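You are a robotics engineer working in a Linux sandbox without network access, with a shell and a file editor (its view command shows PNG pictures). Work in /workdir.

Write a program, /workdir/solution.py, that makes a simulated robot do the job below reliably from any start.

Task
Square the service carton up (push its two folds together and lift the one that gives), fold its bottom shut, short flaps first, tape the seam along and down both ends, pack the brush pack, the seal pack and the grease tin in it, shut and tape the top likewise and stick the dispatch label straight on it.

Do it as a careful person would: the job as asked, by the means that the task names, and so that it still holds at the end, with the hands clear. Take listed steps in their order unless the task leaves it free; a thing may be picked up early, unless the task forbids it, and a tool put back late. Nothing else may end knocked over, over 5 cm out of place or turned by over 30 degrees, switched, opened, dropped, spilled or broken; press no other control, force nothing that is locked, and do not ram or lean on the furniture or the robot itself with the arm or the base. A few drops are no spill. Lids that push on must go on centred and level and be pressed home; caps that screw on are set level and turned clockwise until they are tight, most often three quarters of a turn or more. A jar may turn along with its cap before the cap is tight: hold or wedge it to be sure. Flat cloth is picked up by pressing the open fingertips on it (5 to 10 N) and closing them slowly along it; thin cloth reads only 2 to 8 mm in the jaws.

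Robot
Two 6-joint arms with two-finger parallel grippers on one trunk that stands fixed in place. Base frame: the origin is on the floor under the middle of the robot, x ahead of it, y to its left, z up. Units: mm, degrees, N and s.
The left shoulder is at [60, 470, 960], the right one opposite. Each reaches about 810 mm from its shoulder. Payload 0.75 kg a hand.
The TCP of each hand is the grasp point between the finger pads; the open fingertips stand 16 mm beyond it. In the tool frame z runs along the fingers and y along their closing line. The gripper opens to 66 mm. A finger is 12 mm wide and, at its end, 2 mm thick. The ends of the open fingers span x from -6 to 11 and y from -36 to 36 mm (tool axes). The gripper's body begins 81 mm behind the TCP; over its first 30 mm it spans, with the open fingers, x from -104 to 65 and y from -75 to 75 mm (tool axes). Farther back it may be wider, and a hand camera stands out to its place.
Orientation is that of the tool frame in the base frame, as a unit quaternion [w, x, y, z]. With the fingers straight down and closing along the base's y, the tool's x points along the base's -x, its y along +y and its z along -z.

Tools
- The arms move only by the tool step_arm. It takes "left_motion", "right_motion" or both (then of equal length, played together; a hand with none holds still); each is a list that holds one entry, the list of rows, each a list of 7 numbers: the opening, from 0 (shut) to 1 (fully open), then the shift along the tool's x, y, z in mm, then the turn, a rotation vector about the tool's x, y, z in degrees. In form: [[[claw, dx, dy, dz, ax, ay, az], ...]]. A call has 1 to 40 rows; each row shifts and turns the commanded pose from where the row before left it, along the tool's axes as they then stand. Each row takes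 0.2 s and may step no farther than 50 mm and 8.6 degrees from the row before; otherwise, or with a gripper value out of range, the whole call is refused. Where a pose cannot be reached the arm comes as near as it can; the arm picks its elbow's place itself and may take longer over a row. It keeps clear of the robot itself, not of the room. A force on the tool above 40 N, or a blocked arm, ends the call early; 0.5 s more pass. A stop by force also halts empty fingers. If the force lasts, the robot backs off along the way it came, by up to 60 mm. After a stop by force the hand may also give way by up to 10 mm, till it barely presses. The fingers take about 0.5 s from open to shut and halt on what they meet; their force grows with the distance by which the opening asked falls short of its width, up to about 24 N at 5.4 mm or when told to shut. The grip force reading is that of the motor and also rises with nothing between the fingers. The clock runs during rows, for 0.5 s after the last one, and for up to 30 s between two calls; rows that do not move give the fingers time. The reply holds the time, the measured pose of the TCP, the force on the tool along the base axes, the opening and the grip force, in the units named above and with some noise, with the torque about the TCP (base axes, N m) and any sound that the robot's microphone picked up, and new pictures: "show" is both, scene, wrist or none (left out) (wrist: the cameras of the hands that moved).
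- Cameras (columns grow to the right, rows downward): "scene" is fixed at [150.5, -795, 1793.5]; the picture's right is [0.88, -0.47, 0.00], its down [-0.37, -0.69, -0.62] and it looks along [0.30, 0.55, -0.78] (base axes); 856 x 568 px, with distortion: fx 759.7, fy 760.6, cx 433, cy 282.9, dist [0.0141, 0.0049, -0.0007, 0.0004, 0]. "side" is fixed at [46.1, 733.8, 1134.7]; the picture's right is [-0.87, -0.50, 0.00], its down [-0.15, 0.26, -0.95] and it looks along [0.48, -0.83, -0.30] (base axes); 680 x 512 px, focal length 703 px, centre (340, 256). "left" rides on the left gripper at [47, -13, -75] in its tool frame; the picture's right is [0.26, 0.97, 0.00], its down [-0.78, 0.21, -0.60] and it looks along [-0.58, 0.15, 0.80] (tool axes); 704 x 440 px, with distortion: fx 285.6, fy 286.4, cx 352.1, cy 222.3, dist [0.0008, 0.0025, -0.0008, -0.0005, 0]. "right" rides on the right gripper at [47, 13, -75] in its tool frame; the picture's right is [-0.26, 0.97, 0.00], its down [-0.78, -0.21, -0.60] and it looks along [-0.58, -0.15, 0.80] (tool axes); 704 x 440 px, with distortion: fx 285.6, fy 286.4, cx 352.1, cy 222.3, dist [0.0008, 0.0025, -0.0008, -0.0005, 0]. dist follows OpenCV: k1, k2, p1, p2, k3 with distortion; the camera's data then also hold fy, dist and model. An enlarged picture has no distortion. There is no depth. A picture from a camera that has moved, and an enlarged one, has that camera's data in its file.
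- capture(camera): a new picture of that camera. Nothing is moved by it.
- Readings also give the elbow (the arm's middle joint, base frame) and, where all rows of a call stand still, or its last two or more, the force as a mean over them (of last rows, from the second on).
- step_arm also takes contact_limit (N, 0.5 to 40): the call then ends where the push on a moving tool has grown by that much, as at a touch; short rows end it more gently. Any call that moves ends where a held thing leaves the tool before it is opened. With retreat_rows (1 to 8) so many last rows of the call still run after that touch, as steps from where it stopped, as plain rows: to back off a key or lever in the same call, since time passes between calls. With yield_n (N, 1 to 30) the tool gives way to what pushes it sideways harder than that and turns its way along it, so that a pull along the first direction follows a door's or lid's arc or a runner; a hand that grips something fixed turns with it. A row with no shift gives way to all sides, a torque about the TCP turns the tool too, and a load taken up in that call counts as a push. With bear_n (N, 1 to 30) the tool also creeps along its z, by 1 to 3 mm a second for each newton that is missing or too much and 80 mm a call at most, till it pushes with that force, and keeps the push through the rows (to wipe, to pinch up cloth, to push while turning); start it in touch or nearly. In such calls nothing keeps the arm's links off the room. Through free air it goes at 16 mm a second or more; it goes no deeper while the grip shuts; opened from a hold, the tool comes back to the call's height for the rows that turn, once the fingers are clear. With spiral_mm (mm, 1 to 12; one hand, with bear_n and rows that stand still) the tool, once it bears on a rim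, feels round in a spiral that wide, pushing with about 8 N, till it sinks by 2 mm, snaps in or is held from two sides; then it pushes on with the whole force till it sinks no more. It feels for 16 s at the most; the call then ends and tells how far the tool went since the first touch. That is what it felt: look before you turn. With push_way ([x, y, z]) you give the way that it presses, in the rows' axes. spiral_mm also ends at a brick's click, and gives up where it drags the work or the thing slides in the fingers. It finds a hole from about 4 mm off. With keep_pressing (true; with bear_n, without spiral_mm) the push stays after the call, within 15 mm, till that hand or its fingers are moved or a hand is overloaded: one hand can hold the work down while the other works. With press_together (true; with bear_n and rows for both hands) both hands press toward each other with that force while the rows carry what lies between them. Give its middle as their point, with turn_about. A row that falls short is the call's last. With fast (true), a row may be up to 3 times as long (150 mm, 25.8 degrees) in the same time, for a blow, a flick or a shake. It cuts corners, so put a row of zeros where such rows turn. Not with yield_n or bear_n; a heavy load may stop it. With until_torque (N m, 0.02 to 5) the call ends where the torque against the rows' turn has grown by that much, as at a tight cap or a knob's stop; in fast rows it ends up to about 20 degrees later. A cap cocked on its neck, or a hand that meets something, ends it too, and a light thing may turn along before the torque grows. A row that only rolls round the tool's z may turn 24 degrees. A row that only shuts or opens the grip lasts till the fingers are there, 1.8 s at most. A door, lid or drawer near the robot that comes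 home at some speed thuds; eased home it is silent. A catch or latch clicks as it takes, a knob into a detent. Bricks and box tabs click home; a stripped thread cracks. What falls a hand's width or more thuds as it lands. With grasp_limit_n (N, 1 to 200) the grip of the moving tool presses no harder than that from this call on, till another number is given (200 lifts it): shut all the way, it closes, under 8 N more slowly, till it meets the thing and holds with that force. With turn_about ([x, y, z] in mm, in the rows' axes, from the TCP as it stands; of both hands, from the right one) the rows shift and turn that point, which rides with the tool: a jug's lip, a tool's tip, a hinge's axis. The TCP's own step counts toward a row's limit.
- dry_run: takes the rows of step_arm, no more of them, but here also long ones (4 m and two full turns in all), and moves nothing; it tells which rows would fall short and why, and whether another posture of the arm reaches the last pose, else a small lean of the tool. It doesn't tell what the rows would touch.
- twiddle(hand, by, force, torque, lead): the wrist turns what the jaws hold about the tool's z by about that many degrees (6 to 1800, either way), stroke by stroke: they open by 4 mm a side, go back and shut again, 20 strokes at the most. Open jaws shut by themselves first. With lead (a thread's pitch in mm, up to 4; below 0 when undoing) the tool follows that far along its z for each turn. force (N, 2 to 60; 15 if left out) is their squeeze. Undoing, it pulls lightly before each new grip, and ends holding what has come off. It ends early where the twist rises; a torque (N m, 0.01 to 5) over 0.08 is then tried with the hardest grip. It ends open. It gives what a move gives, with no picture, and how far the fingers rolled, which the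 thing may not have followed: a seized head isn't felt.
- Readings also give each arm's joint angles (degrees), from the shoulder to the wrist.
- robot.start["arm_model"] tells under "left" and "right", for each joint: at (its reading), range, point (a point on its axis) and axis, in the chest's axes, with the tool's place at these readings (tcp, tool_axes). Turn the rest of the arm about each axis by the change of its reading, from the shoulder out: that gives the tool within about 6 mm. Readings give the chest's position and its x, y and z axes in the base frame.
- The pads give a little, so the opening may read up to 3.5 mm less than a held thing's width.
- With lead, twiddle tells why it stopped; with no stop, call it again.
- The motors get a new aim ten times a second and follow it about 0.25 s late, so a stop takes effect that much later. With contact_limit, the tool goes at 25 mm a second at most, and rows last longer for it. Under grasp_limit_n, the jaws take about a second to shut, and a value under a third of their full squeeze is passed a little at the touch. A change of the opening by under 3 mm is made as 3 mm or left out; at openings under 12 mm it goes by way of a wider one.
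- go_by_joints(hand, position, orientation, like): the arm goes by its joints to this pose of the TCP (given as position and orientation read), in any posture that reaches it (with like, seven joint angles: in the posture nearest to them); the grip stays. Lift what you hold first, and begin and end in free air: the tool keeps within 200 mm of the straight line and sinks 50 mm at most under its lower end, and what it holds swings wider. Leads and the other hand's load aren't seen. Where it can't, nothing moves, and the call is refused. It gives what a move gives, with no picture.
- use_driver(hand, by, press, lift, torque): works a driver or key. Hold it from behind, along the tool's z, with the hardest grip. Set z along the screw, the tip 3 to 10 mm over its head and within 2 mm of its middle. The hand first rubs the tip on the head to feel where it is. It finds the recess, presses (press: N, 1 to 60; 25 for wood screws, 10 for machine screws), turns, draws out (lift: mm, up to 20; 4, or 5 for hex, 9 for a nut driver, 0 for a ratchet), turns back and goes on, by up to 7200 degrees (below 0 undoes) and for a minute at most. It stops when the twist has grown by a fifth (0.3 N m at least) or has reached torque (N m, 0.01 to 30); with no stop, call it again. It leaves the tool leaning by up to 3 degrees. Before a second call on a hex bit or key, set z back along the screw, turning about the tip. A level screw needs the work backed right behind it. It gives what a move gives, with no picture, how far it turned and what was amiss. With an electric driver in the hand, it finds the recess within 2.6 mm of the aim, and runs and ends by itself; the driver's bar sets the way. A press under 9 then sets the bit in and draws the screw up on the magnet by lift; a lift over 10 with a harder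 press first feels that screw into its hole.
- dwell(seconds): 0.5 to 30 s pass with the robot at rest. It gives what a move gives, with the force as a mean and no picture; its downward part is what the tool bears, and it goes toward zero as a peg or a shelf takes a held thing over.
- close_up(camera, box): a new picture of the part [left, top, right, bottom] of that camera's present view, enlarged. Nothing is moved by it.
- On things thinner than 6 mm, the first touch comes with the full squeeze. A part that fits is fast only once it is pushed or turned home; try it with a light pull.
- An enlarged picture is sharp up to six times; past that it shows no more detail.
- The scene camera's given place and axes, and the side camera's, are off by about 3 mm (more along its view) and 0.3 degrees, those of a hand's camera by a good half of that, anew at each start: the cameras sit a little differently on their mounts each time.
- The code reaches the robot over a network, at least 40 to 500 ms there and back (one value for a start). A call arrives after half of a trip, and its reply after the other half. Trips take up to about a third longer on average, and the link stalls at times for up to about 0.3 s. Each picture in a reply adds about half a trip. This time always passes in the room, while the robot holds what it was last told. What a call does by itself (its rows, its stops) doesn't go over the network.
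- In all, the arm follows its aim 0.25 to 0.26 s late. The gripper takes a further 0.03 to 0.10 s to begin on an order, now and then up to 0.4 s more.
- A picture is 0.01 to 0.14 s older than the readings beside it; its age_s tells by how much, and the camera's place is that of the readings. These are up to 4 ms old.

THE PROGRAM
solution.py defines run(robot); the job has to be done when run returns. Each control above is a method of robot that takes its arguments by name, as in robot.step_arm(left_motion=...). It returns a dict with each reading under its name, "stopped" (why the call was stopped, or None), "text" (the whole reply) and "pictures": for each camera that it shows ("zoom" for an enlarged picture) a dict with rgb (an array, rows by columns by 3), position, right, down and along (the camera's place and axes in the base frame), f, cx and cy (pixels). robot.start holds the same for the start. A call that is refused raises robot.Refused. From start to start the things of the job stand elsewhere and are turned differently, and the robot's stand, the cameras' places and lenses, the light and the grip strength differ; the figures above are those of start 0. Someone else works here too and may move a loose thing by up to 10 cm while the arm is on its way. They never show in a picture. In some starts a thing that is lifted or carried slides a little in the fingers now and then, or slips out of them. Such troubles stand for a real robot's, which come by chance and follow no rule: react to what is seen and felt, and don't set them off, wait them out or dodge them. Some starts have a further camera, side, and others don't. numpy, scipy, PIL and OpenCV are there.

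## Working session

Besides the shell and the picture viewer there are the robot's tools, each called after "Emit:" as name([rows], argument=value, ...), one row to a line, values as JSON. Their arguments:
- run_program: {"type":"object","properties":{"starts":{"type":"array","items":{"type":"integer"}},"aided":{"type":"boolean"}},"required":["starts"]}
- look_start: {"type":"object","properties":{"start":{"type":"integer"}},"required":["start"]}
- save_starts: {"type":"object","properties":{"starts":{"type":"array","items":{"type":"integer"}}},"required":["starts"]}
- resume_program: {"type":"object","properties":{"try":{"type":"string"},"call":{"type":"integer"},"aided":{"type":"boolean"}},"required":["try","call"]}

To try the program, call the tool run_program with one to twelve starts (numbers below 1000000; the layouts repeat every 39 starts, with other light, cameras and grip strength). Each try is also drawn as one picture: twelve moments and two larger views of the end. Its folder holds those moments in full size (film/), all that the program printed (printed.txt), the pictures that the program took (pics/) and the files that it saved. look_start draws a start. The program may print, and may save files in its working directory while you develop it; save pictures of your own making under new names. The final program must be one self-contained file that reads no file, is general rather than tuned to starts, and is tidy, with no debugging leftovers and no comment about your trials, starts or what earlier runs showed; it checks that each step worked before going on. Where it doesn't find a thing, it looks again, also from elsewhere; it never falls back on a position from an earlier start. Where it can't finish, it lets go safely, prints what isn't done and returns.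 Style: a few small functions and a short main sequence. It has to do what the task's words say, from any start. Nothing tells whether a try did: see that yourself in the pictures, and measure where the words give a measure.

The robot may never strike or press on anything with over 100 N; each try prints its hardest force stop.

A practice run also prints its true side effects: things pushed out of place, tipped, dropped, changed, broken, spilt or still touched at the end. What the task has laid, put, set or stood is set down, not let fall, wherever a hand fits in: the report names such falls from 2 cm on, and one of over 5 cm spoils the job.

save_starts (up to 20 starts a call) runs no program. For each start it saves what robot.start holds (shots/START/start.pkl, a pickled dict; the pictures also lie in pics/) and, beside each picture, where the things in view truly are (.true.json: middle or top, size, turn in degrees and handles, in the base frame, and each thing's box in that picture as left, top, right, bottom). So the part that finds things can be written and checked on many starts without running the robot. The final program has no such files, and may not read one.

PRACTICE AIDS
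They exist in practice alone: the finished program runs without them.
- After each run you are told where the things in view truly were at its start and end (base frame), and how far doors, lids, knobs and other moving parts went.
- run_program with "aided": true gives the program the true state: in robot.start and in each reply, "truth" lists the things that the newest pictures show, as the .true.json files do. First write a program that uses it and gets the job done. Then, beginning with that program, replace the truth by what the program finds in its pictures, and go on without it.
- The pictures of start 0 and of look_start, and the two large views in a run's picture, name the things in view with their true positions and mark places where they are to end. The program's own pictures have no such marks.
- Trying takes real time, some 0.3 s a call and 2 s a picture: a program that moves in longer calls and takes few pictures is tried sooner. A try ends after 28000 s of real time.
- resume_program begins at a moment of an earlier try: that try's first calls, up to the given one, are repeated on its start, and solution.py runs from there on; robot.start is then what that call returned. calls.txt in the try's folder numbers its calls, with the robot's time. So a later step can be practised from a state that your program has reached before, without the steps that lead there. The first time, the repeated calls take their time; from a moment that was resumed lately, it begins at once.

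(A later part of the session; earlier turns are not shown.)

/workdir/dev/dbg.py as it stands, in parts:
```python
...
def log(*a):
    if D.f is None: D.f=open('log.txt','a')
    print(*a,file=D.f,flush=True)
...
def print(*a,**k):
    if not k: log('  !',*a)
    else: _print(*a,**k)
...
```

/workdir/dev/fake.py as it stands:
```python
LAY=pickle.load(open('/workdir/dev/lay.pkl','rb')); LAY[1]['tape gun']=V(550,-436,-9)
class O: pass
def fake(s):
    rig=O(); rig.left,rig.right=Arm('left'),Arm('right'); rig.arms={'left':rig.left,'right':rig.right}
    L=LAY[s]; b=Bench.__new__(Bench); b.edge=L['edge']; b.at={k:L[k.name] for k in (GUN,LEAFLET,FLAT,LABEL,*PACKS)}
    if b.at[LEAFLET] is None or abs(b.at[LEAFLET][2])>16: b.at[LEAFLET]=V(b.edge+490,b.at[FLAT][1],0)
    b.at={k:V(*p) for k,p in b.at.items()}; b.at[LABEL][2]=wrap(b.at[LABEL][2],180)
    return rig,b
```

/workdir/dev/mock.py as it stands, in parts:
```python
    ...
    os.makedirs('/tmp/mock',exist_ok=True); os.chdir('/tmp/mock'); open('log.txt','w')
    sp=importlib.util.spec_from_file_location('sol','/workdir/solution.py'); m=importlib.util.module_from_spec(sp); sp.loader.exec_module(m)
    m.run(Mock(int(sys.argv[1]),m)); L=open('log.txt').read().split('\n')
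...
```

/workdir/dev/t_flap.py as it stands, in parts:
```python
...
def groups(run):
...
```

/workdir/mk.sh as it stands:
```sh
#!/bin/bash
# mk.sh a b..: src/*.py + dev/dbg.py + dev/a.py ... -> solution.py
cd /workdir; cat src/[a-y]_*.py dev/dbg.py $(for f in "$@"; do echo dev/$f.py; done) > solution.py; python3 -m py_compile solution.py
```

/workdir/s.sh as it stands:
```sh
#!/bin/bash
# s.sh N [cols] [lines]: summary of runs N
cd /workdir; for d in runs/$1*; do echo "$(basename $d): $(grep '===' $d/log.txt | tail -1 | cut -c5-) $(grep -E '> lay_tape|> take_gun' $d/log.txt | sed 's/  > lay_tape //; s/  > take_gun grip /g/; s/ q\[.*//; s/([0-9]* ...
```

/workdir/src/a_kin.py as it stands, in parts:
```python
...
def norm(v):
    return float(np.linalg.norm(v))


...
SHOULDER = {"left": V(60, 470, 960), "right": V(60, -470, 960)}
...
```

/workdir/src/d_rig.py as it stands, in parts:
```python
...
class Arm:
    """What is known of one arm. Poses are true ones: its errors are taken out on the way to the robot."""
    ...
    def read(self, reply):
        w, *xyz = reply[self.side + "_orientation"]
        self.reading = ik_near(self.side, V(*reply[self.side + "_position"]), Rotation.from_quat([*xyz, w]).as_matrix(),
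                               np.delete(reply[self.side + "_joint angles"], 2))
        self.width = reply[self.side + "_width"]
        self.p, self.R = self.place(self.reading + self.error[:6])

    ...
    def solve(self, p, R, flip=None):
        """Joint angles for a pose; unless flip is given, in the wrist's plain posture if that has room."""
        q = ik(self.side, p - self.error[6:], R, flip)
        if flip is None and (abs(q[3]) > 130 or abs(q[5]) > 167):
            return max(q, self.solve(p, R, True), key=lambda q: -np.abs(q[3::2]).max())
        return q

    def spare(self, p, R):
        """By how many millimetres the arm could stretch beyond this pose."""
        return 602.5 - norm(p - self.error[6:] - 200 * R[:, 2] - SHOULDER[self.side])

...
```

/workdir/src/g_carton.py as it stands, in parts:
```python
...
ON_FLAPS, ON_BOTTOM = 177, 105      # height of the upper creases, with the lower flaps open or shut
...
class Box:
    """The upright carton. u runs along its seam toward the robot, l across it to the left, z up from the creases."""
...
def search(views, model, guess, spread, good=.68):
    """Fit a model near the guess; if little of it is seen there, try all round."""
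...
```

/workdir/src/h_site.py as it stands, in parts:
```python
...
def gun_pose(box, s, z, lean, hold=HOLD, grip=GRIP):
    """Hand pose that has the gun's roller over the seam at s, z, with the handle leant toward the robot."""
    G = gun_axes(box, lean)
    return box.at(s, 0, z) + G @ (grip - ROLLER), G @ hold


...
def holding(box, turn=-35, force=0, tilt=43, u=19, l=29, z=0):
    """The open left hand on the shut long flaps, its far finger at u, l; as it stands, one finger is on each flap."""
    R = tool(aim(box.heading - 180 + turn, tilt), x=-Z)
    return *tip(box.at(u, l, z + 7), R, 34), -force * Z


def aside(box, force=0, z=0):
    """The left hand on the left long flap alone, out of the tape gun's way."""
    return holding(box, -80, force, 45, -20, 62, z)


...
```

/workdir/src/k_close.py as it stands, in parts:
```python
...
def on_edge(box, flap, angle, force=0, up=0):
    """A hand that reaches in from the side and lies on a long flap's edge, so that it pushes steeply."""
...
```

Emit:
run_program(starts=[123,132,141,136], aided=true)

```text
start 123: the program ran to its end; ended at 1052 s after 298 calls; force stops 0; side effects: none; picture: runs/102_start123/film.png
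truly, at the start (base frame, mm): service carton middle [426.0, -293.0, 742.0], turned -101.0 degrees; brush pack middle [390.0, 146.0, 755.0], turned 69.0 degrees; service carton inside top [383.0, -284.0, 818.0], turned -101.0 degrees; seal pack middle [292.0, -101.0, 753.0], turned 168.0 degrees; grease tin middle [292.0, 79.0, 757.0], turned -111.0 degrees; dispatch label middle [440.0, -50.0, 815.0], turned -90.0 degrees; service carton front bottom flap middle [339.0, -276.0, 742.0], turned to 0.0 degrees (shut 90.0, open 0.0); service carton left bottom flap middle [350.0, -242.0, 748.0], turned to 0.0 degrees (shut 90.0, open 0.0); service carton back bottom flap middle [311.0, -423.0, 751.0], turned to 0.0 degrees (shut 90.0, open 0.0); label feeder middle [466.0, -50.0, 777.0], turned -90.0 degrees; service carton right bottom flap middle [308.0, -458.0, 744.0], turned to -0.0 degrees (shut 90.0, open 0.0); service carton left wall middle [433.0, -258.0, 748.0], turned to 2.0 degrees (shut 90.0, open 0.0); service carton back wall middle [398.0, -440.0, 751.0], turned to 178.0 degrees (shut 90.0, open 0.0); service carton right wall middle [391.0, -474.0, 744.0], turned to 2.0 degrees (shut 90.0, open 0.0); service carton front top flap middle [514.0, -309.0, 742.0], turned to 0.0 degrees (shut 90.0, open 0.0); service carton left top flap middle [516.0, -274.0, 748.0], turned to 0.0 degrees (shut 90.0, open 0.0)
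truly, at the end (base frame, mm): service carton middle [405.0, -126.0, 866.0], turned 150.0 degrees; brush pack middle [390.0, 146.0, 755.0], turned 69.0 degrees; service carton inside top [366.0, -192.0, 911.0], turned 150.0 degrees; seal pack middle [382.0, 271.0, 753.0], turned -180.0 degrees; grease tin middle [292.0, 79.0, 757.0], turned -111.0 degrees; dispatch label middle [440.0, -50.0, 815.0], turned -90.0 degrees; service carton back bottom flap middle [320.0, -258.0, 955.0], turned to -5.1 degrees (shut 90.0, open 0.0); service carton front bottom flap middle [390.0, -152.0, 940.0], turned to 52.9 degrees (shut 90.0, open 0.0); service carton right bottom flap middle [299.0, -154.0, 916.0], turned to 85.3 degrees (shut 90.0, open 0.0); service carton back wall middle [322.0, -255.0, 866.0], turned to 92.6 degrees (shut 90.0, open 0.0); service carton left bottom flap middle [428.0, -226.0, 914.0], turned to 88.8 degrees (shut 90.0, open 0.0); service carton front top flap middle [405.0, -126.0, 778.0], turned to 0.2 degrees (shut 90.0, open 0.0); service carton right wall middle [267.0, -134.0, 866.0], turned to 87.4 degrees (shut 90.0, open 0.0); label feeder middle [466.0, -50.0, 777.0], turned -90.0 degrees; service carton left wall middle [460.0, -247.0, 866.0], turned to 87.4 degrees (shut 90.0, open 0.0); service carton right top flap middle [267.0, -134.0, 782.0], turned to 0.0 degrees (shut 90.0, open 0.0)
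truly, parts that move: service carton front bottom flap turns from 90 (shut) to 0 (open) degrees: 0 at the start, -1.5 to 90.3 on the way, 52.9 at the end; service carton left bottom flap turns from 90 (shut) to 0 (open) degrees: 0 at the start, 0 to 128.4 on the way, 88.8 at the end; service carton back bottom flap turns from 90 (shut) to 0 (open) degrees: 0 at the start, -17.9 to 0.1 on the way, -5.1 at the end; service carton right bottom flap turns from 90 (shut) to 0 (open) degrees: -0 at the start, -0 to 133.3 on the way, 85.3 at the end; service carton left wall turns from 90 (shut) to 0 (open) degrees: 2 at the start, 2 to 132.6 on the way, 87.4 at the end; service carton back wall turns from 90 (shut) to 0 (open) degrees: 178 at the start, 47.4 to 178 on the way, 92.6 at the end; service carton right wall turns from 90 (shut) to 0 (open) degrees: 2 at the start, 2 to 132.6 on the way, 87.4 at the end; service carton front top flap turns from 90 (shut) to 0 (open) degrees: 0 at the start, -0.3 to 1.6 on the way, 0.2 at the end
EXC Failed('the left arm cannot reach [419. -93. 927.]')

start 132: the program ran to its end; ended at 1491 s after 456 calls; force stops 4, the hardest at 48 N; side effects: sk carton back top is still touched; picture: runs/102_start132/film.png
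truly, at the start (base frame, mm): service carton middle [495.0, -100.0, 742.0], turned -103.0 degrees; brush pack middle [362.0, 147.0, 755.0], turned -49.0 degrees; service carton inside top [452.0, -90.0, 818.0], turned -103.0 degrees; seal pack middle [409.0, 282.0, 753.0], turned -6.0 degrees; grease tin middle [364.0, 364.0, 757.0], turned -124.0 degrees; dispatch label middle [564.0, 152.0, 815.0], turned -83.0 degrees; service carton back bottom flap middle [374.0, -225.0, 751.0], turned to 0.0 degrees (shut 90.0, open 0.0); service carton front bottom flap middle [409.0, -79.0, 742.0], turned to 0.0 degrees (shut 90.0, open 0.0); service carton left bottom flap middle [421.0, -46.0, 748.0], turned to 0.0 degrees (shut 90.0, open 0.0); service carton right bottom flap middle [370.0, -260.0, 744.0], turned to -0.0 degrees (shut 90.0, open 0.0); label feeder middle [589.0, 155.0, 777.0], turned -83.0 degrees; service carton back wall middle [460.0, -246.0, 751.0], turned to 178.0 degrees (shut 90.0, open 0.0); service carton left wall middle [503.0, -66.0, 748.0], turned to 2.0 degrees (shut 90.0, open 0.0); service carton back top flap middle [547.0, -267.0, 751.0], turned to 0.0 degrees (shut 90.0, open 0.0); service carton front top flap middle [582.0, -121.0, 742.0], turned to 0.0 degrees (shut 90.0, open 0.0); service carton left top flap middle [586.0, -86.0, 748.0], turned to 0.0 degrees (shut 90.0, open 0.0)
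truly, at the end (base frame, mm): service carton middle [333.0, -112.0, 793.0], turned 13.0 degrees; brush pack middle [386.0, 432.0, 755.0], turned 1.0 degrees; service carton inside top [351.0, -187.0, 748.0], turned 13.0 degrees; seal pack middle [409.0, 282.0, 753.0], turned -6.0 degrees; grease tin middle [364.0, 364.0, 757.0], turned -124.0 degrees; dispatch label middle [564.0, 152.0, 815.0], turned -83.0 degrees; service carton back top flap middle [363.0, -229.0, 862.0], turned to 60.8 degrees (shut 90.0, open 0.0); service carton front top flap middle [335.0, -121.0, 880.0], turned to 13.9 degrees (shut 90.0, open 0.0); service carton left top flap middle [243.0, -213.0, 877.0], turned to -0.0 degrees (shut 90.0, open 0.0); service carton back wall middle [371.0, -261.0, 792.0], turned to 90.9 degrees (shut 90.0, open 0.0); service carton right top flap middle [461.0, -161.0, 877.0], turned to -0.4 degrees (shut 90.0, open 0.0); service carton left wall middle [243.0, -212.0, 792.0], turned to 89.1 degrees (shut 90.0, open 0.0); service carton left bottom flap middle [280.0, -203.0, 746.0], turned to 89.7 degrees (shut 90.0, open 0.0); service carton back bottom flap middle [362.0, -224.0, 742.0], turned to 89.9 degrees (shut 90.0, open 0.0); service carton front bottom flap middle [342.0, -149.0, 742.0], turned to 89.9 degrees (shut 90.0, open 0.0); service carton right wall middle [461.0, -161.0, 793.0], turned to 89.1 degrees (shut 90.0, open 0.0)
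truly, parts that move: service carton back bottom flap turns from 90 (shut) to 0 (open) degrees: 0 at the start, -12.1 to 90.3 on the way, 89.9 at the end; service carton front bottom flap turns from 90 (shut) to 0 (open) degrees: 0 at the start, -1.5 to 90.3 on the way, 89.9 at the end; service carton left bottom flap turns from 90 (shut) to 0 (open) degrees: 0 at the start, 0 to 122.5 on the way, 89.7 at the end; service carton right bottom flap turns from 90 (shut) to 0 (open) degrees: -0 at the start, -0 to 132.2 on the way, 89.7 at the end; service carton back wall turns from 90 (shut) to 0 (open) degrees: 178 at the start, 51.6 to 178 on the way, 90.9 at the end; service carton left wall turns from 90 (shut) to 0 (open) degrees: 2 at the start, 2 to 128.4 on the way, 89.1 at the end; service carton back top flap turns from 90 (shut) to 0 (open) degrees: 0 at the start, -0.6 to 60.8 on the way, 60.8 at the end; service carton front top flap turns from 90 (shut) to 0 (open) degrees: 0 at the start, 0 to 28 on the way, 13.9 at the end
EXC Failed('a move was stopped: stopped in row 6 (right hand): the force on the tool passed its limit at 42 N (the readings are from after the stop); the

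start 141: the program ran to its end; ended at 2553 s after 817 calls; force stops 0; side effects: none; picture: runs/102_start141/film.png
truly, at the start (base frame, mm): service carton middle [341.0, -97.0, 742.0], turned -102.0 degrees; brush pack middle [293.0, 130.0, 755.0], turned -103.0 degrees; service carton inside top [298.0, -88.0, 818.0], turned -102.0 degrees; seal pack middle [423.0, 265.0, 753.0], turned 0.0 degrees; grease tin middle [454.0, 364.0, 757.0], turned -72.0 degrees; dispatch label middle [417.0, 146.0, 815.0], turned -108.0 degrees; service carton left wall middle [348.0, -62.0, 748.0], turned to 2.0 degrees (shut 90.0, open 0.0); service carton left top flap middle [431.0, -80.0, 748.0], turned to 0.0 degrees (shut 90.0, open 0.0); service carton left bottom flap middle [265.0, -45.0, 748.0], turned to 0.0 degrees (shut 90.0, open 0.0); service carton front top flap middle [428.0, -115.0, 742.0], turned to 0.0 degrees (shut 90.0, open 0.0); service carton front bottom flap middle [254.0, -79.0, 742.0], turned to 0.0 degrees (shut 90.0, open 0.0); service carton back wall middle [311.0, -244.0, 751.0], turned to 178.0 degrees (shut 90.0, open 0.0); service carton back top flap middle [398.0, -262.0, 751.0], turned to 0.0 degrees (shut 90.0, open 0.0); service carton back bottom flap middle [224.0, -226.0, 751.0], turned to 0.0 degrees (shut 90.0, open 0.0); label feeder middle [442.0, 138.0, 777.0], turned -108.0 degrees; service carton right wall middle [304.0, -278.0, 744.0], turned to 2.0 degrees (shut 90.0, open 0.0)
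truly, at the end (base frame, mm): service carton middle [376.0, -92.0, 792.0], turned -10.0 degrees; dispatch label middle [359.0, -140.0, 845.0], turned -100.0 degrees; service carton front top flap middle [370.0, -130.0, 843.0], turned to 90.3 degrees (shut 90.0, open 0.0); service carton left top flap middle [292.0, -156.0, 839.0], turned to 90.0 degrees (shut 90.0, open 0.0); service carton back top flap middle [359.0, -207.0, 843.0], turned to 90.1 degrees (shut 90.0, open 0.0); service carton right top flap middle [437.0, -181.0, 839.0], turned to 90.0 degrees (shut 90.0, open 0.0); service carton left wall middle [254.0, -150.0, 792.0], turned to 89.1 degrees (shut 90.0, open 0.0); service carton back wall middle [353.0, -244.0, 792.0], turned to 90.9 degrees (shut 90.0, open 0.0); service carton right wall middle [475.0, -187.0, 792.0], turned to 89.1 degrees (shut 90.0, open 0.0); label feeder middle [442.0, 139.0, 777.0], turned -108.0 degrees; carton leaflet middle [667.0, -180.0, 873.0], turned -88.0 degrees
truly, parts that move: service carton left wall turns from 90 (shut) to 0 (open) degrees: 2 at the start, 2 to 129.3 on the way, 89.1 at the end; service carton left top flap turns from 90 (shut) to 0 (open) degrees: 0 at the start, -1.2 to 136.9 on the way, 90 at the end; service carton left bottom flap turns from 90 (shut) to 0 (open) degrees: 0 at the start, 0 to 126.9 on the way, 89.7 at the end; service carton front top flap turns from 90 (shut) to 0 (open) degrees: 0 at the start, -49.6 to 90.3 on the way, 90.3 at the end; service carton front bottom flap turns from 90 (shut) to 0 (open) degrees: 0 at the start, -1.6 to 90.4 on the way, 90 at the end; service carton back wall turns from 90 (shut) to 0 (open) degrees: 178 at the start, 50.7 to 178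 on the way, 90.9 at the end; service carton back top flap turns from 90 (shut) to 0 (open) degrees: 0 at the start, -45.9 to 90.3 on the way, 90.1 at the end; service carton back bottom flap turns from 90 (shut) to 0 (open) degrees: 0 at the start, -17.5 to 90.3 on the way, 90 at the end

start 136: the program ran to its end; ended at 2474 s after 972 calls; force stops 0; side effects: none; picture: runs/102_start136/film.png
truly, at the start (base frame, mm): service carton middle [409.0, -250.0, 742.0], turned -69.0 degrees; brush pack middle [409.0, 125.0, 755.0], turned 74.0 degrees; service carton inside top [368.0, -266.0, 818.0], turned -69.0 degrees; seal pack middle [322.0, 97.0, 753.0], turned 176.0 degrees; grease tin middle [482.0, 248.0, 757.0], turned -86.0 degrees; dispatch label middle [436.0, -9.0, 815.0], turned -84.0 degrees; label feeder middle [462.0, -6.0, 777.0], turned -84.0 degrees; service carton left bottom flap middle [317.0, -247.0, 748.0], turned to 0.0 degrees (shut 90.0, open 0.0); service carton front bottom flap middle [326.0, -282.0, 742.0], turned to 0.0 degrees (shut 90.0, open 0.0); service carton left wall middle [397.0, -218.0, 748.0], turned to 2.0 degrees (shut 90.0, open 0.0); service carton back bottom flap middle [379.0, -422.0, 751.0], turned to 0.0 degrees (shut 90.0, open 0.0); service carton back wall middle [462.0, -391.0, 751.0], turned to 178.0 degrees (shut 90.0, open 0.0); service carton left top flap middle [477.0, -188.0, 748.0], turned to 0.0 degrees (shut 90.0, open 0.0); service carton front top flap middle [493.0, -219.0, 742.0], turned to 0.0 degrees (shut 90.0, open 0.0); service carton right bottom flap middle [395.0, -453.0, 744.0], turned to -0.0 degrees (shut 90.0, open 0.0); service carton right wall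 middle [474.0, -424.0, 744.0], turned to 2.0 degrees (shut 90.0, open 0.0)
truly, at the end (base frame, mm): service carton middle [354.0, -140.0, 792.0], turned -11.0 degrees; brush pack middle [372.0, -91.0, 755.0], turned -31.0 degrees; service carton inside top [340.0, -215.0, 748.0], turned -11.0 degrees; seal pack middle [374.0, 271.0, 753.0], turned -150.0 degrees; grease tin middle [334.0, 331.0, 757.0], turned 154.0 degrees; dispatch label middle [436.0, -9.0, 815.0], turned -84.0 degrees; service carton front top flap middle [357.0, -125.0, 878.0], turned to -23.6 degrees (shut 90.0, open 0.0); service carton left top flap middle [232.0, -195.0, 877.0], turned to 1.1 degrees (shut 90.0, open 0.0); label feeder middle [462.0, -6.0, 777.0], turned -84.0 degrees; service carton right top flap middle [451.0, -236.0, 877.0], turned to 0.4 degrees (shut 90.0, open 0.0); service carton left wall middle [231.0, -195.0, 792.0], turned to 89.5 degrees (shut 90.0, open 0.0); service carton front bottom flap middle [347.0, -178.0, 742.0], turned to 90.2 degrees (shut 90.0, open 0.0); service carton back top flap middle [324.0, -308.0, 877.0], turned to -26.6 degrees (shut 90.0, open 0.0); service carton right wall middle [451.0, -236.0, 792.0], turned to 89.5 degrees (shut 90.0, open 0.0); service carton left bottom flap middle [268.0, -202.0, 746.0], turned to 89.9 degrees (shut 90.0, open 0.0); service carton right bottom flap middle [413.0, -229.0, 746.0], turned to 89.9 degrees (shut 90.0, open 0.0)
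truly, parts that move: service carton left bottom flap turns from 90 (shut) to 0 (open) degrees: 0 at the start, -0.1 to 129.9 on the way, 89.9 at the end; service carton front bottom flap turns from 90 (shut) to 0 (open) degrees: 0 at the start, -1.5 to 90.5 on the way, 90.2 at the end; service carton left wall turns from 90 (shut) to 0 (open) degrees: 2 at the start, 2 to 130.8 on the way, 89.5 at the end; service carton back bottom flap turns from 90 (shut) to 0 (open) degrees: 0 at the start, -18.2 to 90.5 on the way, 90.2 at the end; service carton back wall turns from 90 (shut) to 0 (open) degrees: 178 at the start, 49.2 to 178 on the way, 90.5 at the end; service carton left top flap turns from 90 (shut) to 0 (open) degrees: 0 at the start, 0 to 1.8 on the way, 1.1 at the end; service carton front top flap turns from 90 (shut) to 0 (open) degrees: 0 at the start, -45.8 to 3.2 on the way, -23.6 at the end; service carton right bottom flap turns from 90 (shut) to 0 (open) degrees: -0 at the start, -0 to 134.7 on the way, 89.9 at the end
EXC Failed('there is no way to hand the brush pack on')
```

```bash
cd /workdir; cp bak/final_101.py solution.py; ./s.sh 102 130 6; grep -hE "> choose_site|> look_at_box|=== " runs/102_start123/log.txt | sed 's/  */ /g' | cut -c1-170; echo; grep -n "=== tape done" -A60 runs/102_start132/log.txt | grep -E "carry|both|!|look_at|choose" | sed 's/stopped in row/row/; s/the force on the tool//; s/ (the readings.*//; s/  */ /g; s/\[ /[/g; s/, / /g; s/W89 B[0-9,.]* //' | cut -c1-190 | head -28
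```

```text
102_start123: shorts done call=203 t=696 
 ! the left arm cannot reach [411. -106. 912.]
EXC Failedthe left arm cannot reach [419. -93. 927.]) [stages, 2010 f, 2019 attempt, 1848 fold_longs, 1431 crease_long, 1400 hover
102_start132: tape done call=333 t=1082 g20.8 T |r|rr|rrr|rr|r|r|snap  
 ! 6 right hand): 48 N
 ! 5 right hand): 42 N
 ! 4 right hand): 42 N
EXC Failed 6 right hand): 42 N) [stages, 2010 f, 2019 attempt, 1848 turn_over, 1652 carry, 1617 both, 1610 go, 479)]
102_start136: spread done call=374 t=1218 g31.1 T |r|rrr|rr|rr|r|rsnap  
 ! the brush pack is not in the hand
 ! the brush pack has got out of reach
 ! there is no way to hand the brush pack on
EXC Failedthere is no way to hand the brush pack on) [stages, 2010 f, 2019 attempt, 1848 pack, 1723 attempt, 1848 hand_on, 1698)]
102_start141: label done call=813 t=2552 g28.6 T |r|rr|rr|rr|r|r|rsnap  g29.0 T |r|rrr|rr|rr|r|r|rsnap  
=== survey done call=59 t=144
 > choose_site [ 350. -205. 162.] score 13 
=== square done call=150 t=451
 > choose_site [ 350. -205. 162.] score 13 
=== stand done call=172 t=535
=== shorts done call=203 t=696

160- > choose_site [400. -190. 169.] score 11 
161-#334 carry:1614 L[612 -30 1157] e[2 4 7] F[0 -2 2] w66.0 c[447 -76 866] y154 t90 T.,.,2,.
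162-#336 carry:1614 L[424 -17 1041] e[4 3 -9] F[1 -2 2] w66.0 c[447 -76 866] y154 t90 T0,0,2,.
163-#337 carry:1614 L[418 -22 934] e[-2 -3 0] F[-1 1 3] w66.0 
164-#341 carry:1614 R[315 -233 932] e[2 0 -3] F[3 2 4] w66.0 c[447 -76 866] y154 t90 T.,0,2,1
165-#342 both:1610 L[411 -40 912] e[2 1 7] F[2 22 3] w65.6 R[324 -208 905] e[0 2 1] F[-14 -22 6] w66.0 c[449 -76 867] y154 t90 T.,0,2,0
166-#343 both:1610 L[354 -30 834] e[4 3 3] F[-2 20 3] w66.0 R[332 -217 831] e[-2 4 0] F[-6 -15 8] w66.0 c[395 -52 890] y81 t90 T.,0,1,0
167-#344 both:1610 L[355 -29 814] e[5 3 13] F[3 -3 -4] w66.0 R[333 -219 817] e[-1 2 16] F[0 -2 5] w66.0 STOP row 6 (right hand): passed its limit at 48 N (the reading c[398 -49 855] y-167 t8
168- ! a move was stopped: row 6 (right hand): passed its limit at 48 N
174- > choose_site [400. -190. 169.] score 11 
175-#363 carry:1614 L[623 -11 1132] e[2 2 -3] F[0 -2 3] w66.0 c[393 -49 853] y-97 t89 T0,.,1,0
176-#365 carry:1614 L[468 -10 1034] e[0 2 -16] F[8 -5 0] w66.0 c[393 -49 853] y-97 t89 T0,1,1,0
177-#366 carry:1614 L[471 -13 942] e[3 -1 8] F[2 -1 2] w66.0 
178-#367 carry:1614 L[467 -12 934] e[-1 -1 0] F[2 -1 2] w66.0 
179-#371 carry:1614 R[420 -246 936] e[2 -1 2] F[3 0 2] w66.0 
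180-#372 both:1610 L[468 -35 908] e[6 1 4] F[3 22 2] w66.0 R[421 -219 903] e[-1 2 -1] F[-10 -21 6] w66.0 c[398 -38 853] y-99 t89 T0,1,3,0
181-#373 both:1610 L[356 -32 888] e[6 1 7] F[5 14 4] w65.6 R[331 -219 879] e[-3 2 -2] F[-7 -17 4] w66.0 c[408 -58 826] y-12 t88 T0,1,3,0
182-#374 both:1610 L[355 -32 857] e[5 0 6] F[-2 24 6] w65.6 R[334 -220 848] e[1 1 -3] F[-6 -18 5] w66.0 c[408 -57 794] y-10 t88 T0,1,3,0
183-#375 both:1610 L[354 -9 880] e[2 -2 -1] F[4 -5 -6] w66.0 R[332 -245 880] e[0 1 -1] F[4 1 -8] w66.0 c[406 -57 792] y-9 t90 T0,1,1,0
184-#379 carry:1614 L[431 -14 932] e[2 0 1] F[-8 6 3] w66.0 c[406 -57 792] y-9 t90 T0,1,1,0
185-#380 carry:1614 R[331 -245 1050] e[1 0 0] F[0 0 -7] w66.0 c[406 -57 792] y-9 t90 T0,1,1,0
186-#383 carry:1614 R[409 -252 933] e[1 1 1] F[-6 0 3] w66.0 c[406 -57 792] y-9 t90 T0,1,1,0
187-#384 both:1610 L[422 -43 900] e[-4 -4 -1] F[-5 18 3] w65.6 R[410 -223 900] e[0 4 -1] F[-6 -13 5] w65.3 c[403 -50 792] y-8 t90 T0,1,11,9
188-#385 both:1610 L[364 -91 869] e[-5 -4 7] F[-4 21 8] w65.6 R[335 -271 866] e[2 3 4] F[1 -13 6] w66.0 c[385 -106 792] y-11 t90 T0,1,10,8
189-#386 both:1610 L[368 -92 867] e[-1 -4 35] F[6 0 0] w66.0 R[338 -273 863] e[5 1 31] F[-1 -7 0] w65.6 STOP row 5 (right hand): passed its limit at 42 N (the reading c[388 -107 792] y-11 t9
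190- ! a move was stopped: row 5 (right hand): passed its limit at 42 N
196- > choose_site [400. -190. 169.] score 11 
197-#405 carry:1614 L[541 -31 1118] e[2 2 3] F[-7 9 -1] w66.0 c[387 -109 792] y-10 t90 T0,1,6,1
```

```bash
cd /workdir; grep -h "STOP" runs/09[2-9]*/log.txt runs/102*/log.txt | grep -v "stopped in row\|changed by as much" | sed 's/  */ /g; s/\[ /[/g; s/ F\[[^]]*\]//g; s/ w[0-9.]*//g' | cut -c1-215 | head -14; cat src/m_fill.py
```

```text
#1108 lay_label:1740 L[259 -71 865] e[21 1 1] lab[323 -100 847]y-100t0 STOP (row 10: the armould meet the robot's body; short by 4.0 mm and 0.0 degrees) 
#1140 take_label:1718 L[221 -53 899] e[3 -2 52] lab[317 -111 846]y-97t0 STOP (row 13: the armould meet the robot's body; short by 15.0 mm and 0.0 degrees) c[333, -63, 792] y-7 t90 W90 B90,90,90,90 T90,90,90,90
#1165 take_label:1718 L[231 -65 898] e[4 -1 51] lab[317 -111 846]y-97t0 STOP (row 13: the armould meet the robot's body; short by 13.0 mm and 0.0 degrees) c[333, -63, 792] y-7 t90 W90 B90,90,90,90 T90,90,90,90
# ---------------------------------------------------------------- packing

LEAN = 23                                   # the hand fits into the carton only when it leans
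BERTH = {BRUSH: (1, 10), SEAL: (-1, 6), TIN: (0, 0)}        # which end it goes to, and the grip from the pack's middle


def spread_longs(rig, bench):
    """Bend both long flaps outward at once, to make room for the hand."""
    def both(speed, *goals):
        rig.go(speed, touching=True, **{side: [on_edge(box, side, *goal) for goal in goals] for side in rig.arms})

    box = bench.box
    start = min(0, max(box.flaps["left"], box.flaps["right"]))
    for side, arm in rig.arms.items():
        arm.opening = 40
        rig.hover(arm, *on_edge(box, side, start, 0, 18)[:2])
    both(35, (start,), *[(a, 11) for a in np.linspace(start, -46, 8)])
    rig.call("dwell", seconds=5)
    both(50, (-35,), (-24,), (-24, 0, 30))
    if look_at_box(rig, bench, rig.left, rig.right, left=-26, right=-26).flaps["right"] > -14:
        raise Failed("the long flaps do not stay spread")


def packing_grasp(rig, bench, kind, pose):
    """The room that the right hand has to take a pack at this pose with the lean that it needs, and how it does."""
    ways = [(turn, LEAN, 0, BERTH[kind][1]) for turn in range(0, 360, 20 if kind is TIN else 180)]
    return max((grasp_room(bench, rig.right, kind, pose, how, bench.box.room()) - abs(wrap(pose[2] + how[0] - 70)) / 40, how)
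               for how in ways)


def hand_on(rig, bench, kind):
    """Bring a pack within reach of the right hand; if there is no room for it there, shift the others away first."""
    def handy(pose):
        return -norm(pose[:2] - SHOULDER["right"][:2]) - abs(pose[2] - 70) / 2

    def fits(pose):
        return packing_grasp(rig, bench, kind, pose)[0] > 7

    others = sorted(set(PACKS) & set(bench.at) - {kind}, key=lambda k: bench.at[k][1])
    while not fits(bench.at[kind]) and not shift_pack(rig, bench, kind, handy, fits):
        if not others:
            raise Failed(f"there is no way to hand the {kind.name} on")
        shift_pack(rig, bench, others.pop(0), off_to_the_left)


def put_in(rig, bench, kind):
    """Set a pack on the carton's floor; to get to an end, the hand has to lean that way too."""
    def pose(k, z):
        p, R = grasp(kind, V(*box.at(57 * end * k, 35 - off)[:2], bearing(box.l)), 0, LEAN, 20 * end, off)
        return p + (z + (16 if end else 5)) * Z, R

    (end, off), right, box = BERTH[kind], rig.right, bench.box
    rig.park(rig.left)
    room, how = packing_grasp(rig, bench, kind, bench.locate(rig, kind, right))
    if room < 0:
        raise Failed(f"the {kind.name} has got out of reach")
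    take(rig, bench, right, kind, how)
    rig.hover(right, *pose(.6, 190))
    rig.go(80, right=[pose(.6, 50), pose(1, 20)])
    rig.go(30, right=pose(1, 0))
    rig.release(right, 12)
    rig.go(60, right=[pose(.85, 25), pose(.6, 50), pose(.6, 190)])


def pack(rig, bench, kind):
    if not bench.box.shows(kind):
        attempt(rig, bench, hand_on, kind)
        put_in(rig, bench, kind)
        if not look_at_box(rig, bench, rig.right).shows(kind):
            raise Failed(f"the {kind.name} is not in the carton")
    del bench.at[kind]
```

```bash
cd /workdir; grep -n "=== spread done" -A120 runs/102_start136/log.txt | grep -E "take|set_down|put_in|!|locate" | sed 's/stopped in row/row/; s/  */ /g; s/\[ /[/g; s/, / /g; s/ c\[.*//; s/ W[0-9].*//; s/ F\[[^]]*\]//g' | cut -c1-130 | head -30; for s in 123 136; do awk '{print $1, $2, $4}' runs/101_start$s/calls.txt | awk '$3!="step_arm"{printf "%s:%s@%d ", $1, substr($3,1,2), $2}' | tail -c 700; echo; done
```

```text
174- > Bench.locate brush pack [413.1 124.6 72.4] true [409. 125. 74.] (8s)
175-#381 take:1041 L[411 119 1053] e[-2 -4 3] w65.8
176-#382 take:1041 L[416 123 841] e[3 0 0] w65.8 b[409 125 755]y74t0 s[322 97 753]y176t0
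178-#386 take:1043 L[411 123 793] e[-1 1 0] w65.8 b[409 125 755]y74t0 s[322 97 753]y176t0 g[482 248 757]y-86t0 
179-#387 take:1044 L[413 121 772] e[1 -1 1] w65.8 b[409 125 755]y74t0 s[322 97 753]y176t0 g[482 248 757]y-86t0 
181-#389 take:1049 L[409 126 813] e[-4 3 -8] w44.2 b[404 131 796]y74t2 s[322 97 753]y176t0 
182-#390 set_down:1055 L[409 125 875] e[0 0 0] w44.2 b[405 130 858]y74t2 
183-#391 set_down:1056 L[317 -8 880] e[1 1 5] w44.2 b[318 -12 864]y-29t1 
184-#392 set_down:1057 L[318 -9 803] e[1 0 0] w44.2 b[317 -13 786]y-29t1 s[322 97 753]y176t0 
185-#393 set_down:1058 L[315 -9 772] e[-1 0 0] w44.2 b[314 -13 755]y-29t0 s[322 97 753]y176t0
186-#395 set_down:1060 L[304 9 1045] e[-1 1 -5] w66.0
187-#397 put_in:1709 L[134 724 1046] e[1 0 -14] w66.0
188- > Bench.locate brush pack [319.2 -13. -29.2] true [314. -13. -29.] (15s)
189-#407 take:1041 R[315 -8 1032] e[5 2 -18] w65.9
190-#408 take:1041 R[310 -9 838] e[0 -1 1] w65.9 b[314 -13 755]y-29t0 s[322 97 753]y176t0
192-#412 take:1043 R[318 -11 791] e[2 0 0] w65.9 b[372 -91 755]y-31t0 s[322 97 753]y176t0 
193-#413 take:1044 R[324 -16 771] e[0 0 1] w65.9 b[372 -91 755]y-31t0 s[322 97 753]y176t0
195- ! the brush pack is not in the hand; trying again
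200-#431 put_in:1709 L[134 725 1046] e[2 1 -14] w66.0
201- > Bench.locate brush pack [377.5 -91.1 -32.3] true [372. -91. -31.] (14s)
202- ! the brush pack has got out of reach; trying again
205- > Bench.locate brush pack [378.4 -92. -31.8] true [372. -91. -31.] 
206- > Bench.locate seal pack [326.8 97.3 -5.8] true [322. 97. 176.] 
207-#463 take:1041 L[281 181 1048] e[1 1 -2] w66.0
208-#465 take:1041 L[324 96 1052] e[-1 -2 2] w66.0
209-#466 take:1041 L[327 97 837] e[2 -1 0] w66.0 s[322 97 753]y176t0
211-#470 take:1043 L[324 97 790] e[-1 -1 1] w66.0 s[322 97 753]y176t0 
212-#471 take:1044 L[325 99 767] e[0 2 0] w66.0 s[322 97 753]y176t0 
214-#473 take:1049 L[323 97 812] e[-2 0 -5] w50.9 s[320 96 799]y175t1 
215-#474 set_down:1055 L[321 97 875] e[-1 -1 0] w50.9 s[319 96 862]y175t1 
697 215:dw@756 219:dw@771 220:ca@771 222:cl@779 225:dw@796 226:ca@796 236:dw@849 242:dw@869 243:ca@869 245:cl@877 248:dw@892 249:ca@893 259:dw@931 260:ca@931 263:cl@937 266:dw@948 267:ca@948 268:cl@948 277:dw@981 278:ca@981 279:cl@981 285:dw@991 286:ca@991 287:cl@992 297:go@1017 306:go@1042 318:dw@1090 319:ca@1090 321:cl@1099 324:dw@1114 325:ca@1114 327:go@1120 332:go@1136 346:go@1175 348:dw@1182 349:ca@1182 351:cl@1190 353:go@1198 355:dw@1205 356:ca@1205 358:go@1215 362:go@1229 376:go@1268 378:dw@1276 379:ca@1276 381:cl@1284 383:go@1291 385:dw@1299 386:ca@1299 388:go@1306 393:go@1320 406:go@1357 408:dw@1365 409:ca@1365 411:cl@1373 413:go@1380 415:dw@1388 416:ca@1388 418:go@1397 423:go@1410 
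129 693:cl@2137 697:dw@2184 701:dw@2197 702:ca@2197 704:dw@2201 705:ca@2201 707:cl@2208 719:dw@2266 724:dw@2281 725:ca@2281 727:cl@2289 730:dw@2303 731:ca@2303 743:dw@2357 749:dw@2377 750:ca@2377 752:cl@2385 755:dw@2396 756:ca@2396 766:dw@2433 767:ca@2433 770:cl@2438 773:dw@2452 774:ca@2452 775:cl@2452 784:dw@2484 785:ca@2484 786:cl@2484 792:dw@2493 793:ca@2493 794:cl@2493 806:go@2524 817:go@2550 819:dw@2557 820:ca@2557 822:cl@2565 825:dw@2575 826:ca@2575 829:go@2586 834:go@2600 846:go@2632 848:dw@2639 849:ca@2639 851:cl@2647 853:go@2650 855:dw@2656 856:ca@2656 859:go@2666 864:go@2680 878:go@2718 880:dw@2725 881:ca@2725 883:cl@2733 885:go@2738 887:dw@2744 888:ca@2744 891:go@2754 896:go@2768 
```

```bash
cd /workdir; grep -n "def truebox" -A8 dev/dbg.py | cut -c1-200; grep -h "look_at_box\|box " runs/102_start141/log.txt | head -3 | cut -c1-200; sed -n '333,346p' runs/101_start123/calls.txt | awk '{printf "%s@%s ", $1,$2}'; echo; sed -n '833,846p' runs/101_start136/calls.txt | awk '{printf "%s@%s ", $1,$2}'; echo; cat > /tmp/drift.py <<'E'
import glob,re,numpy as np,sys
for d in sorted(sum([glob.glob(f'/workdir/runs/{r}_start*') for r in sys.argv[1:]],[])):
    o=d[-9:]; c=None; site=''
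    for l in open(d+'/log.txt'):
        m=re.search(r' c\[(-?\d+), (-?\d+), (\d+)\] y(-?\d+) t',l)
        if m: c=[int(v) for v in m.groups()]
        m=re.search(r'> choose_site \[(.*?)\]',l)
        if m and not site: site=m[1]; o+=' site '+' '.join(v.strip('.') for v in site.split())
        m=re.search(r'=== (stand|shorts|longs|tape|flip|tin|shorts2|longs2|tape2) done',l)
        if m and c:
            h=c[3]%180; h+=180*(h<90); a=np.radians(h); o+=f" |{m[1][:2]} {c[0]-75*np.sin(a):.0f} {c[1]+75*np.cos(a):.0f} {h}"
    print(o)
E
python3 /tmp/drift.py 097 102
```

```text
89:def truebox():
90-    T=D.seen
91-    if 'back wall' not in T or 'carton' not in T: return V(0,0,0)
92-    c=(V(*T['carton']['centre'])+T['back wall']['centre'])/2
93-    return V(c[0],c[1],wrap(T['carton']['yaw']-165,180)+165)
94-def spy(name,fmt):
95-    o,n=(globals(),name) if '.' not in name else (globals()[name.split('.')[0]],name.split('.')[1])
96-    f=o[n] if type(o) is dict else getattr(o,n)
97-    def g(*a,**k):
  > label [359.0, -140.0, 845.0] -100.0 box [ 364.5 -168.   170. ]
333@1141.7 334@1144.2 335@1147.1 336@1151.8 337@1153.7 338@1155.9 339@1157.6 340@1158.5 341@1161.7 342@1163.4 343@1164.6 344@1167.5 345@1173.7 346@1175.0 
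833@2599.4 834@2600.5 835@2606.9 836@2610.2 837@2611.0 838@2612.8 839@2614.3 840@2615.3 841@2618.9 842@2620.4 843@2621.4 844@2625.0 845@2631.3 846@2632.4 
7_start48 site 360 -160 169 |st 365 -161 169 |sh 368 -144 165 |lo 366 -145 165 |ta 372 -144 165 |fl 377 -156 170 |ti 378 -156 171 |sh 398 -155 171 |lo 396 -155 170 |ta 399 -153 171
7_start49 site 360 -130 169 |st 384 -137 170 |sh 400 -113 160 |lo 398 -112 159 |ta 398 -110 159 |fl 358 -206 168 |ti 359 -207 169 |sh 388 -208 171 |lo 386 -207 171 |ta 391 -207 171
97_start5 site 410 -145 169 |st 442 -149 170 |sh 428 -122 163 |lo 424 -126 163 |ta 427 -124 163 |fl 394 -156 169 |ti 395 -159 171 |sh 413 -159 172 |lo 414 -157 172 |ta 415 -155 173
7_start51 site 400 -130 169 |st 401 -127 169 |sh 402 -126 171 |lo 399 -127 172 |ta 397 -124 171 |fl 369 -172 170 |ti 369 -172 171 |sh 394 -173 172 |lo 393 -169 172 |ta 398 -167 173
7_start53 site 410 -160 169 |st 435 -166 169 |sh 431 -144 161 |lo 430 -140 161
7_start62 site 410 -145 169 |st 435 -149 168 |sh 445 -137 166 |lo 443 -135 166
7_start67 site 410 -145 169
7_start70 site 400 -130 169 |st 390 -122 169 |sh 380 -116 174 |lo 382 -115 174 |ta 382 -112 174 |fl 351 -172 169 |ti 350 -174 169 |sh 374 -174 170 |lo 376 -174 171 |ta 379 -171 172
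7_start73 site 410 -145 169 |st 431 -144 169 |sh 435 -129 166 |lo 431 -129 166 |ta 431 -129 166 |fl 395 -153 170 |ti 397 -152 171 |sh 417 -151 173 |lo 414 -150 174 |ta 416 -148 174
97_start8 site 410 -175 169 |st 429 -181 169 |sh 424 -162 166 |lo 421 -158 166 |ta 423 -155 166 |fl 393 -173 170 |ti 395 -174 170 |sh 417 -174 171 |lo 417 -171 172 |ta 422 -169 173
_start123 site 350 -205 162 |st 371 -218 163 |sh 372 -192 150
_start132 site 400 -175 162 |st 419 -176 163 |sh 419 -149 154 |lo 414 -144 154 |ta 414 -143 154
_start136 site 360 -175 169 |st 374 -176 169 |sh 373 -162 167 |lo 369 -158 168 |ta 368 -157 168 |fl 340 -216 169
_start141 site 350 -175 169 |st 373 -175 169 |sh 388 -155 159 |lo 386 -151 159 |ta 385 -152 158 |fl 333 -170 169 |ti 335 -170 170 |sh 361 -169 171 |lo 361 -166 170 |ta 364 -166 171
```

```bash
cd /workdir; cat > /tmp/a.py <<'E'
exec(open('/workdir/dev/off.py').read()); exec(open('/workdir/dev/fake.py').read())
L,R=Arm('left'),Arm('right')
for n,p in (('F145',(411,-163,159)),('F130',(440,-172,149)),('F123',(372,-192,150)),('8',(424,-162,166)),('53',(431,-144,161)),('132',(419,-149,154)),('62',(445,-137,166)),('141',(388,-155,159)),('x',(400,-160,165)),('x',(380,-200,165))):
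    b=Box(p,ON_FLAPS); far=gun_pose(b,-136,26,0)
    print(n,p,'back',[round(L.spare(*holding(b,-90,0,t,-34,82,-25)[:2])) for t in(45,60,68)],'aside',round(L.spare(*aside(b)[:2])),'hold',round(L.spare(*holding(b)[:2])),'edge',round(L.spare(*on_edge(b,'left',83)[:2])),'lever',round(norm((far[0]-SHOULDER['right'])[:2])),'j5',[round(L.solve(*holding(b,-90,0,t,-34,82,-25)[:2])[4]) for t in(45,60,68)])
for n,p in (('49',(388,-208,171)),('8',(417,-174,171)),('136',(347,-222,169)),('147',(430,-178,168))):
    b=Box(p,ON_BOTTOM); far=gun_pose(b,-136,26,0)
    print(n,p,'back',[round(L.spare(*holding(b,-90,0,t,-34,82,-25)[:2])) for t in(45,60,68)],'aside',round(L.spare(*aside(b)[:2])),'hold',round(L.spare(*holding(b)[:2])),'edge',round(L.spare(*on_edge(b,'left',83)[:2])),'lever',round(norm((far[0]-SHOULDER['right'])[:2])))
E
sed -i 's#/workdir/solution.py#/tmp/sol_dev.py#' /dev/null; grep -n "solution" dev/off.py | head -3; ./mk.sh main; python3 /tmp/a.py; cat > solution.py <<'E'
def run(robot):
    t = robot.start["text"]
    print(t[:700]); print({k: v for k, v in robot.start.items() if "joint a" in k or "elbow" in k or "position" in k})
E
```

```text
F145 (411, -163, 159) back [-6, 12, 18] aside 14 hold 39 edge 38 lever 571 j5 [81, 69, 68]
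F130 (440, -172, 149) back [-71, -61, -58] aside -43 hold 22 edge -13 lever 572 j5 [88, 86, 85]
F123 (372, -192, 150) back [-33, -19, -14] aside -9 hold 35 edge 18 lever 504 j5 [84, 80, 79]
8 (424, -162, 166) back [11, 33, 40] aside 25 hold 28 edge 46 lever 597 j5 [67, 59, 60]
53 (431, -144, 161) back [0, 17, 23] aside 20 hold 46 edge 44 lever 602 j5 [77, 68, 68]
132 (419, -149, 154) back [-21, -8, -3] aside 4 hold 51 edge 31 lever 574 j5 [85, 82, 80]
62 (445, -137, 166) back [12, 32, 39] aside 28 hold 41 edge 51 lever 627 j5 [68, 62, 63]
141 (388, -155, 159) back [16, 34, 41] aside 35 hold 56 edge 59 lever 554 j5 [69, 65, 66]
x (400, -160, 165) back [26, 48, 56] aside 39 hold 40 edge 60 lever 575 j5 [63, 58, 59]
x (380, -200, 165) back [10, 34, 43] aside 20 hold 10 edge 39 lever 539 j5 [64, 55, 55]
49 (388, -208, 171) back [25, 47, 54] aside 32 hold 1 edge 37 lever 553
8 (417, -174, 171) back [31, 52, 57] aside 42 hold 23 edge 50 lever 594
136 (347, -222, 169) back [33, 56, 63] aside 39 hold 3 edge 43 lever 506
147 (430, -178, 168) back [9, 27, 32] aside 24 hold 19 edge 34 lever 599sed: couldn't edit /dev/null: not a regular file
```

Emit:
resume_program(try="101_start123", call=336)

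```text
start 123: the program ran to its end; ended at 1152 s after 0 calls; force stops 0; side effects: sk carton is still touched; sk carton back is still touched; sk carton does not stay where it was left; picture: runs/103_start123/film.png
truly, at the start (base frame, mm): service carton middle [426.0, -293.0, 742.0], turned -101.0 degrees; brush pack middle [390.0, 146.0, 755.0], turned 69.0 degrees; service carton inside top [383.0, -284.0, 818.0], turned -101.0 degrees; seal pack middle [292.0, -101.0, 753.0], turned 168.0 degrees; grease tin middle [292.0, 79.0, 757.0], turned -111.0 degrees; dispatch label middle [440.0, -50.0, 815.0], turned -90.0 degrees; service carton front bottom flap middle [339.0, -276.0, 742.0], turned to 0.0 degrees (shut 90.0, open 0.0); service carton left bottom flap middle [350.0, -242.0, 748.0], turned to 0.0 degrees (shut 90.0, open 0.0); service carton back bottom flap middle [311.0, -423.0, 751.0], turned to 0.0 degrees (shut 90.0, open 0.0); label feeder middle [466.0, -50.0, 777.0], turned -90.0 degrees; service carton right bottom flap middle [308.0, -458.0, 744.0], turned to -0.0 degrees (shut 90.0, open 0.0); service carton left wall middle [433.0, -258.0, 748.0], turned to 2.0 degrees (shut 90.0, open 0.0); service carton back wall middle [398.0, -440.0, 751.0], turned to 178.0 degrees (shut 90.0, open 0.0); service carton right wall middle [391.0, -474.0, 744.0], turned to 2.0 degrees (shut 90.0, open 0.0); service carton front top flap middle [514.0, -309.0, 742.0], turned to 0.0 degrees (shut 90.0, open 0.0); service carton left top flap middle [516.0, -274.0, 748.0], turned to 0.0 degrees (shut 90.0, open 0.0)
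truly, at the end (base frame, mm): service carton middle [342.0, -119.0, 888.0], turned 16.0 degrees; brush pack middle [390.0, 146.0, 755.0], turned 69.0 degrees; service carton inside top [292.0, -192.0, 886.0], turned 16.0 degrees; seal pack middle [366.0, 272.0, 753.0], turned -179.0 degrees; grease tin middle [292.0, 79.0, 757.0], turned -111.0 degrees; dispatch label middle [440.0, -50.0, 815.0], turned -90.0 degrees; service carton back wall middle [331.0, -272.0, 885.0], turned to 90.9 degrees (shut 90.0, open 0.0); service carton front bottom flap middle [289.0, -153.0, 887.0], turned to 90.3 degrees (shut 90.0, open 0.0); service carton back bottom flap middle [283.0, -230.0, 884.0], turned to 90.2 degrees (shut 90.0, open 0.0); service carton left bottom flap middle [288.0, -192.0, 959.0], turned to 90.0 degrees (shut 90.0, open 0.0); service carton front top flap middle [430.0, -125.0, 890.0], turned to -0.2 degrees (shut 90.0, open 0.0); service carton back top flap middle [419.0, -279.0, 886.0], turned to -0.6 degrees (shut 90.0, open 0.0); service carton right bottom flap middle [291.0, -192.0, 812.0], turned to 90.0 degrees (shut 90.0, open 0.0); service carton left wall middle [334.0, -196.0, 998.0], turned to 89.1 degrees (shut 90.0, open 0.0); service carton right wall middle [339.0, -195.0, 774.0], turned to 89.1 degrees (shut 90.0, open 0.0); service carton left top flap middle [419.0, -202.0, 999.0], turned to 1.1 degrees (shut 90.0, open 0.0)
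truly, parts that move: service carton front bottom flap turns from 90 (shut) to 0 (open) degrees: 0 at the start, -12.8 to 90.4 on the way, 90.3 at the end; service carton left bottom flap turns from 90 (shut) to 0 (open) degrees: 0 at the start, 0 to 130 on the way, 90 at the end; service carton back bottom flap turns from 90 (shut) to 0 (open) degrees: 0 at the start, -17.1 to 90.4 on the way, 90.2 at the end; service carton right bottom flap turns from 90 (shut) to 0 (open) degrees: -0 at the start, -0 to 133.9 on the way, 90 at the end; service carton left wall turns from 90 (shut) to 0 (open) degrees: 2 at the start, 2 to 135 on the way, 89.1 at the end; service carton back wall turns from 90 (shut) to 0 (open) degrees: 178 at the start, 45 to 178 on the way, 90.9 at the end; service carton right wall turns from 90 (shut) to 0 (open) degrees: 2 at the start, 2 to 135 on the way, 89.1 at the end; service carton front top flap turns from 90 (shut) to 0 (open) degrees: 0 at the start, -0.2 to 6.8 on the way, -0.2 at the end
time_s: 1151.8
left_position: [303.0, -98.6, 901.2]
left_orientation: [0.698, 0.715, 0.033, -0.01]
left_wrist_force: [3.3, 13.0, 2.7]
left_moment: [0.24, 0.15, 0.08]
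left_width: 65.9
left_grasp_force: 0.5
left_joint angles: [57.3, 43.0, 0.0, 97.7, -38.4, -55.6, -63.5]
left_elbow: [194.2, 260.9, 1139.1]
right_position: [274.6, -277.5, 905.7]
right_orientation: [0.707, -0.704, 0.065, -0.022]
right_wrist_force: [-4.4, -13.7, 4.4]
right_moment: [-0.32, -0.04, -0.14]
right_width: 65.9
right_grasp_force: 0.5
right_joint angles: [-1.7, 25.5, 0.0, 153.1, -84.6, -90.0, -85.2]
right_elbow: [243.0, -475.9, 1204.8]
left joints allow a turn about the tool's z of: [110.0, -240.0]
right joints allow a turn
{'left_position': [303.0, -98.6, 901.2], 'left_joint angles': [57.3, 43.0, 0.0, 97.7, -38.4, -55.6, -63.5], 'left_elbow': [194.2, 260.9, 1139.1], 'right_position': [274.6, -277.5, 905.7], 'right_joint angles': [-1.7, 25.5, 0.0, 153.1, -84.6, -90.0, -85.2], 'right_elbow': [243.0, -475.9, 1204.8], 'chest position': [0.1, 0.1, 959.8]}
```

```bash
cd /workdir; cp bak/final_101.py solution.py
```

```text
(no output)
```

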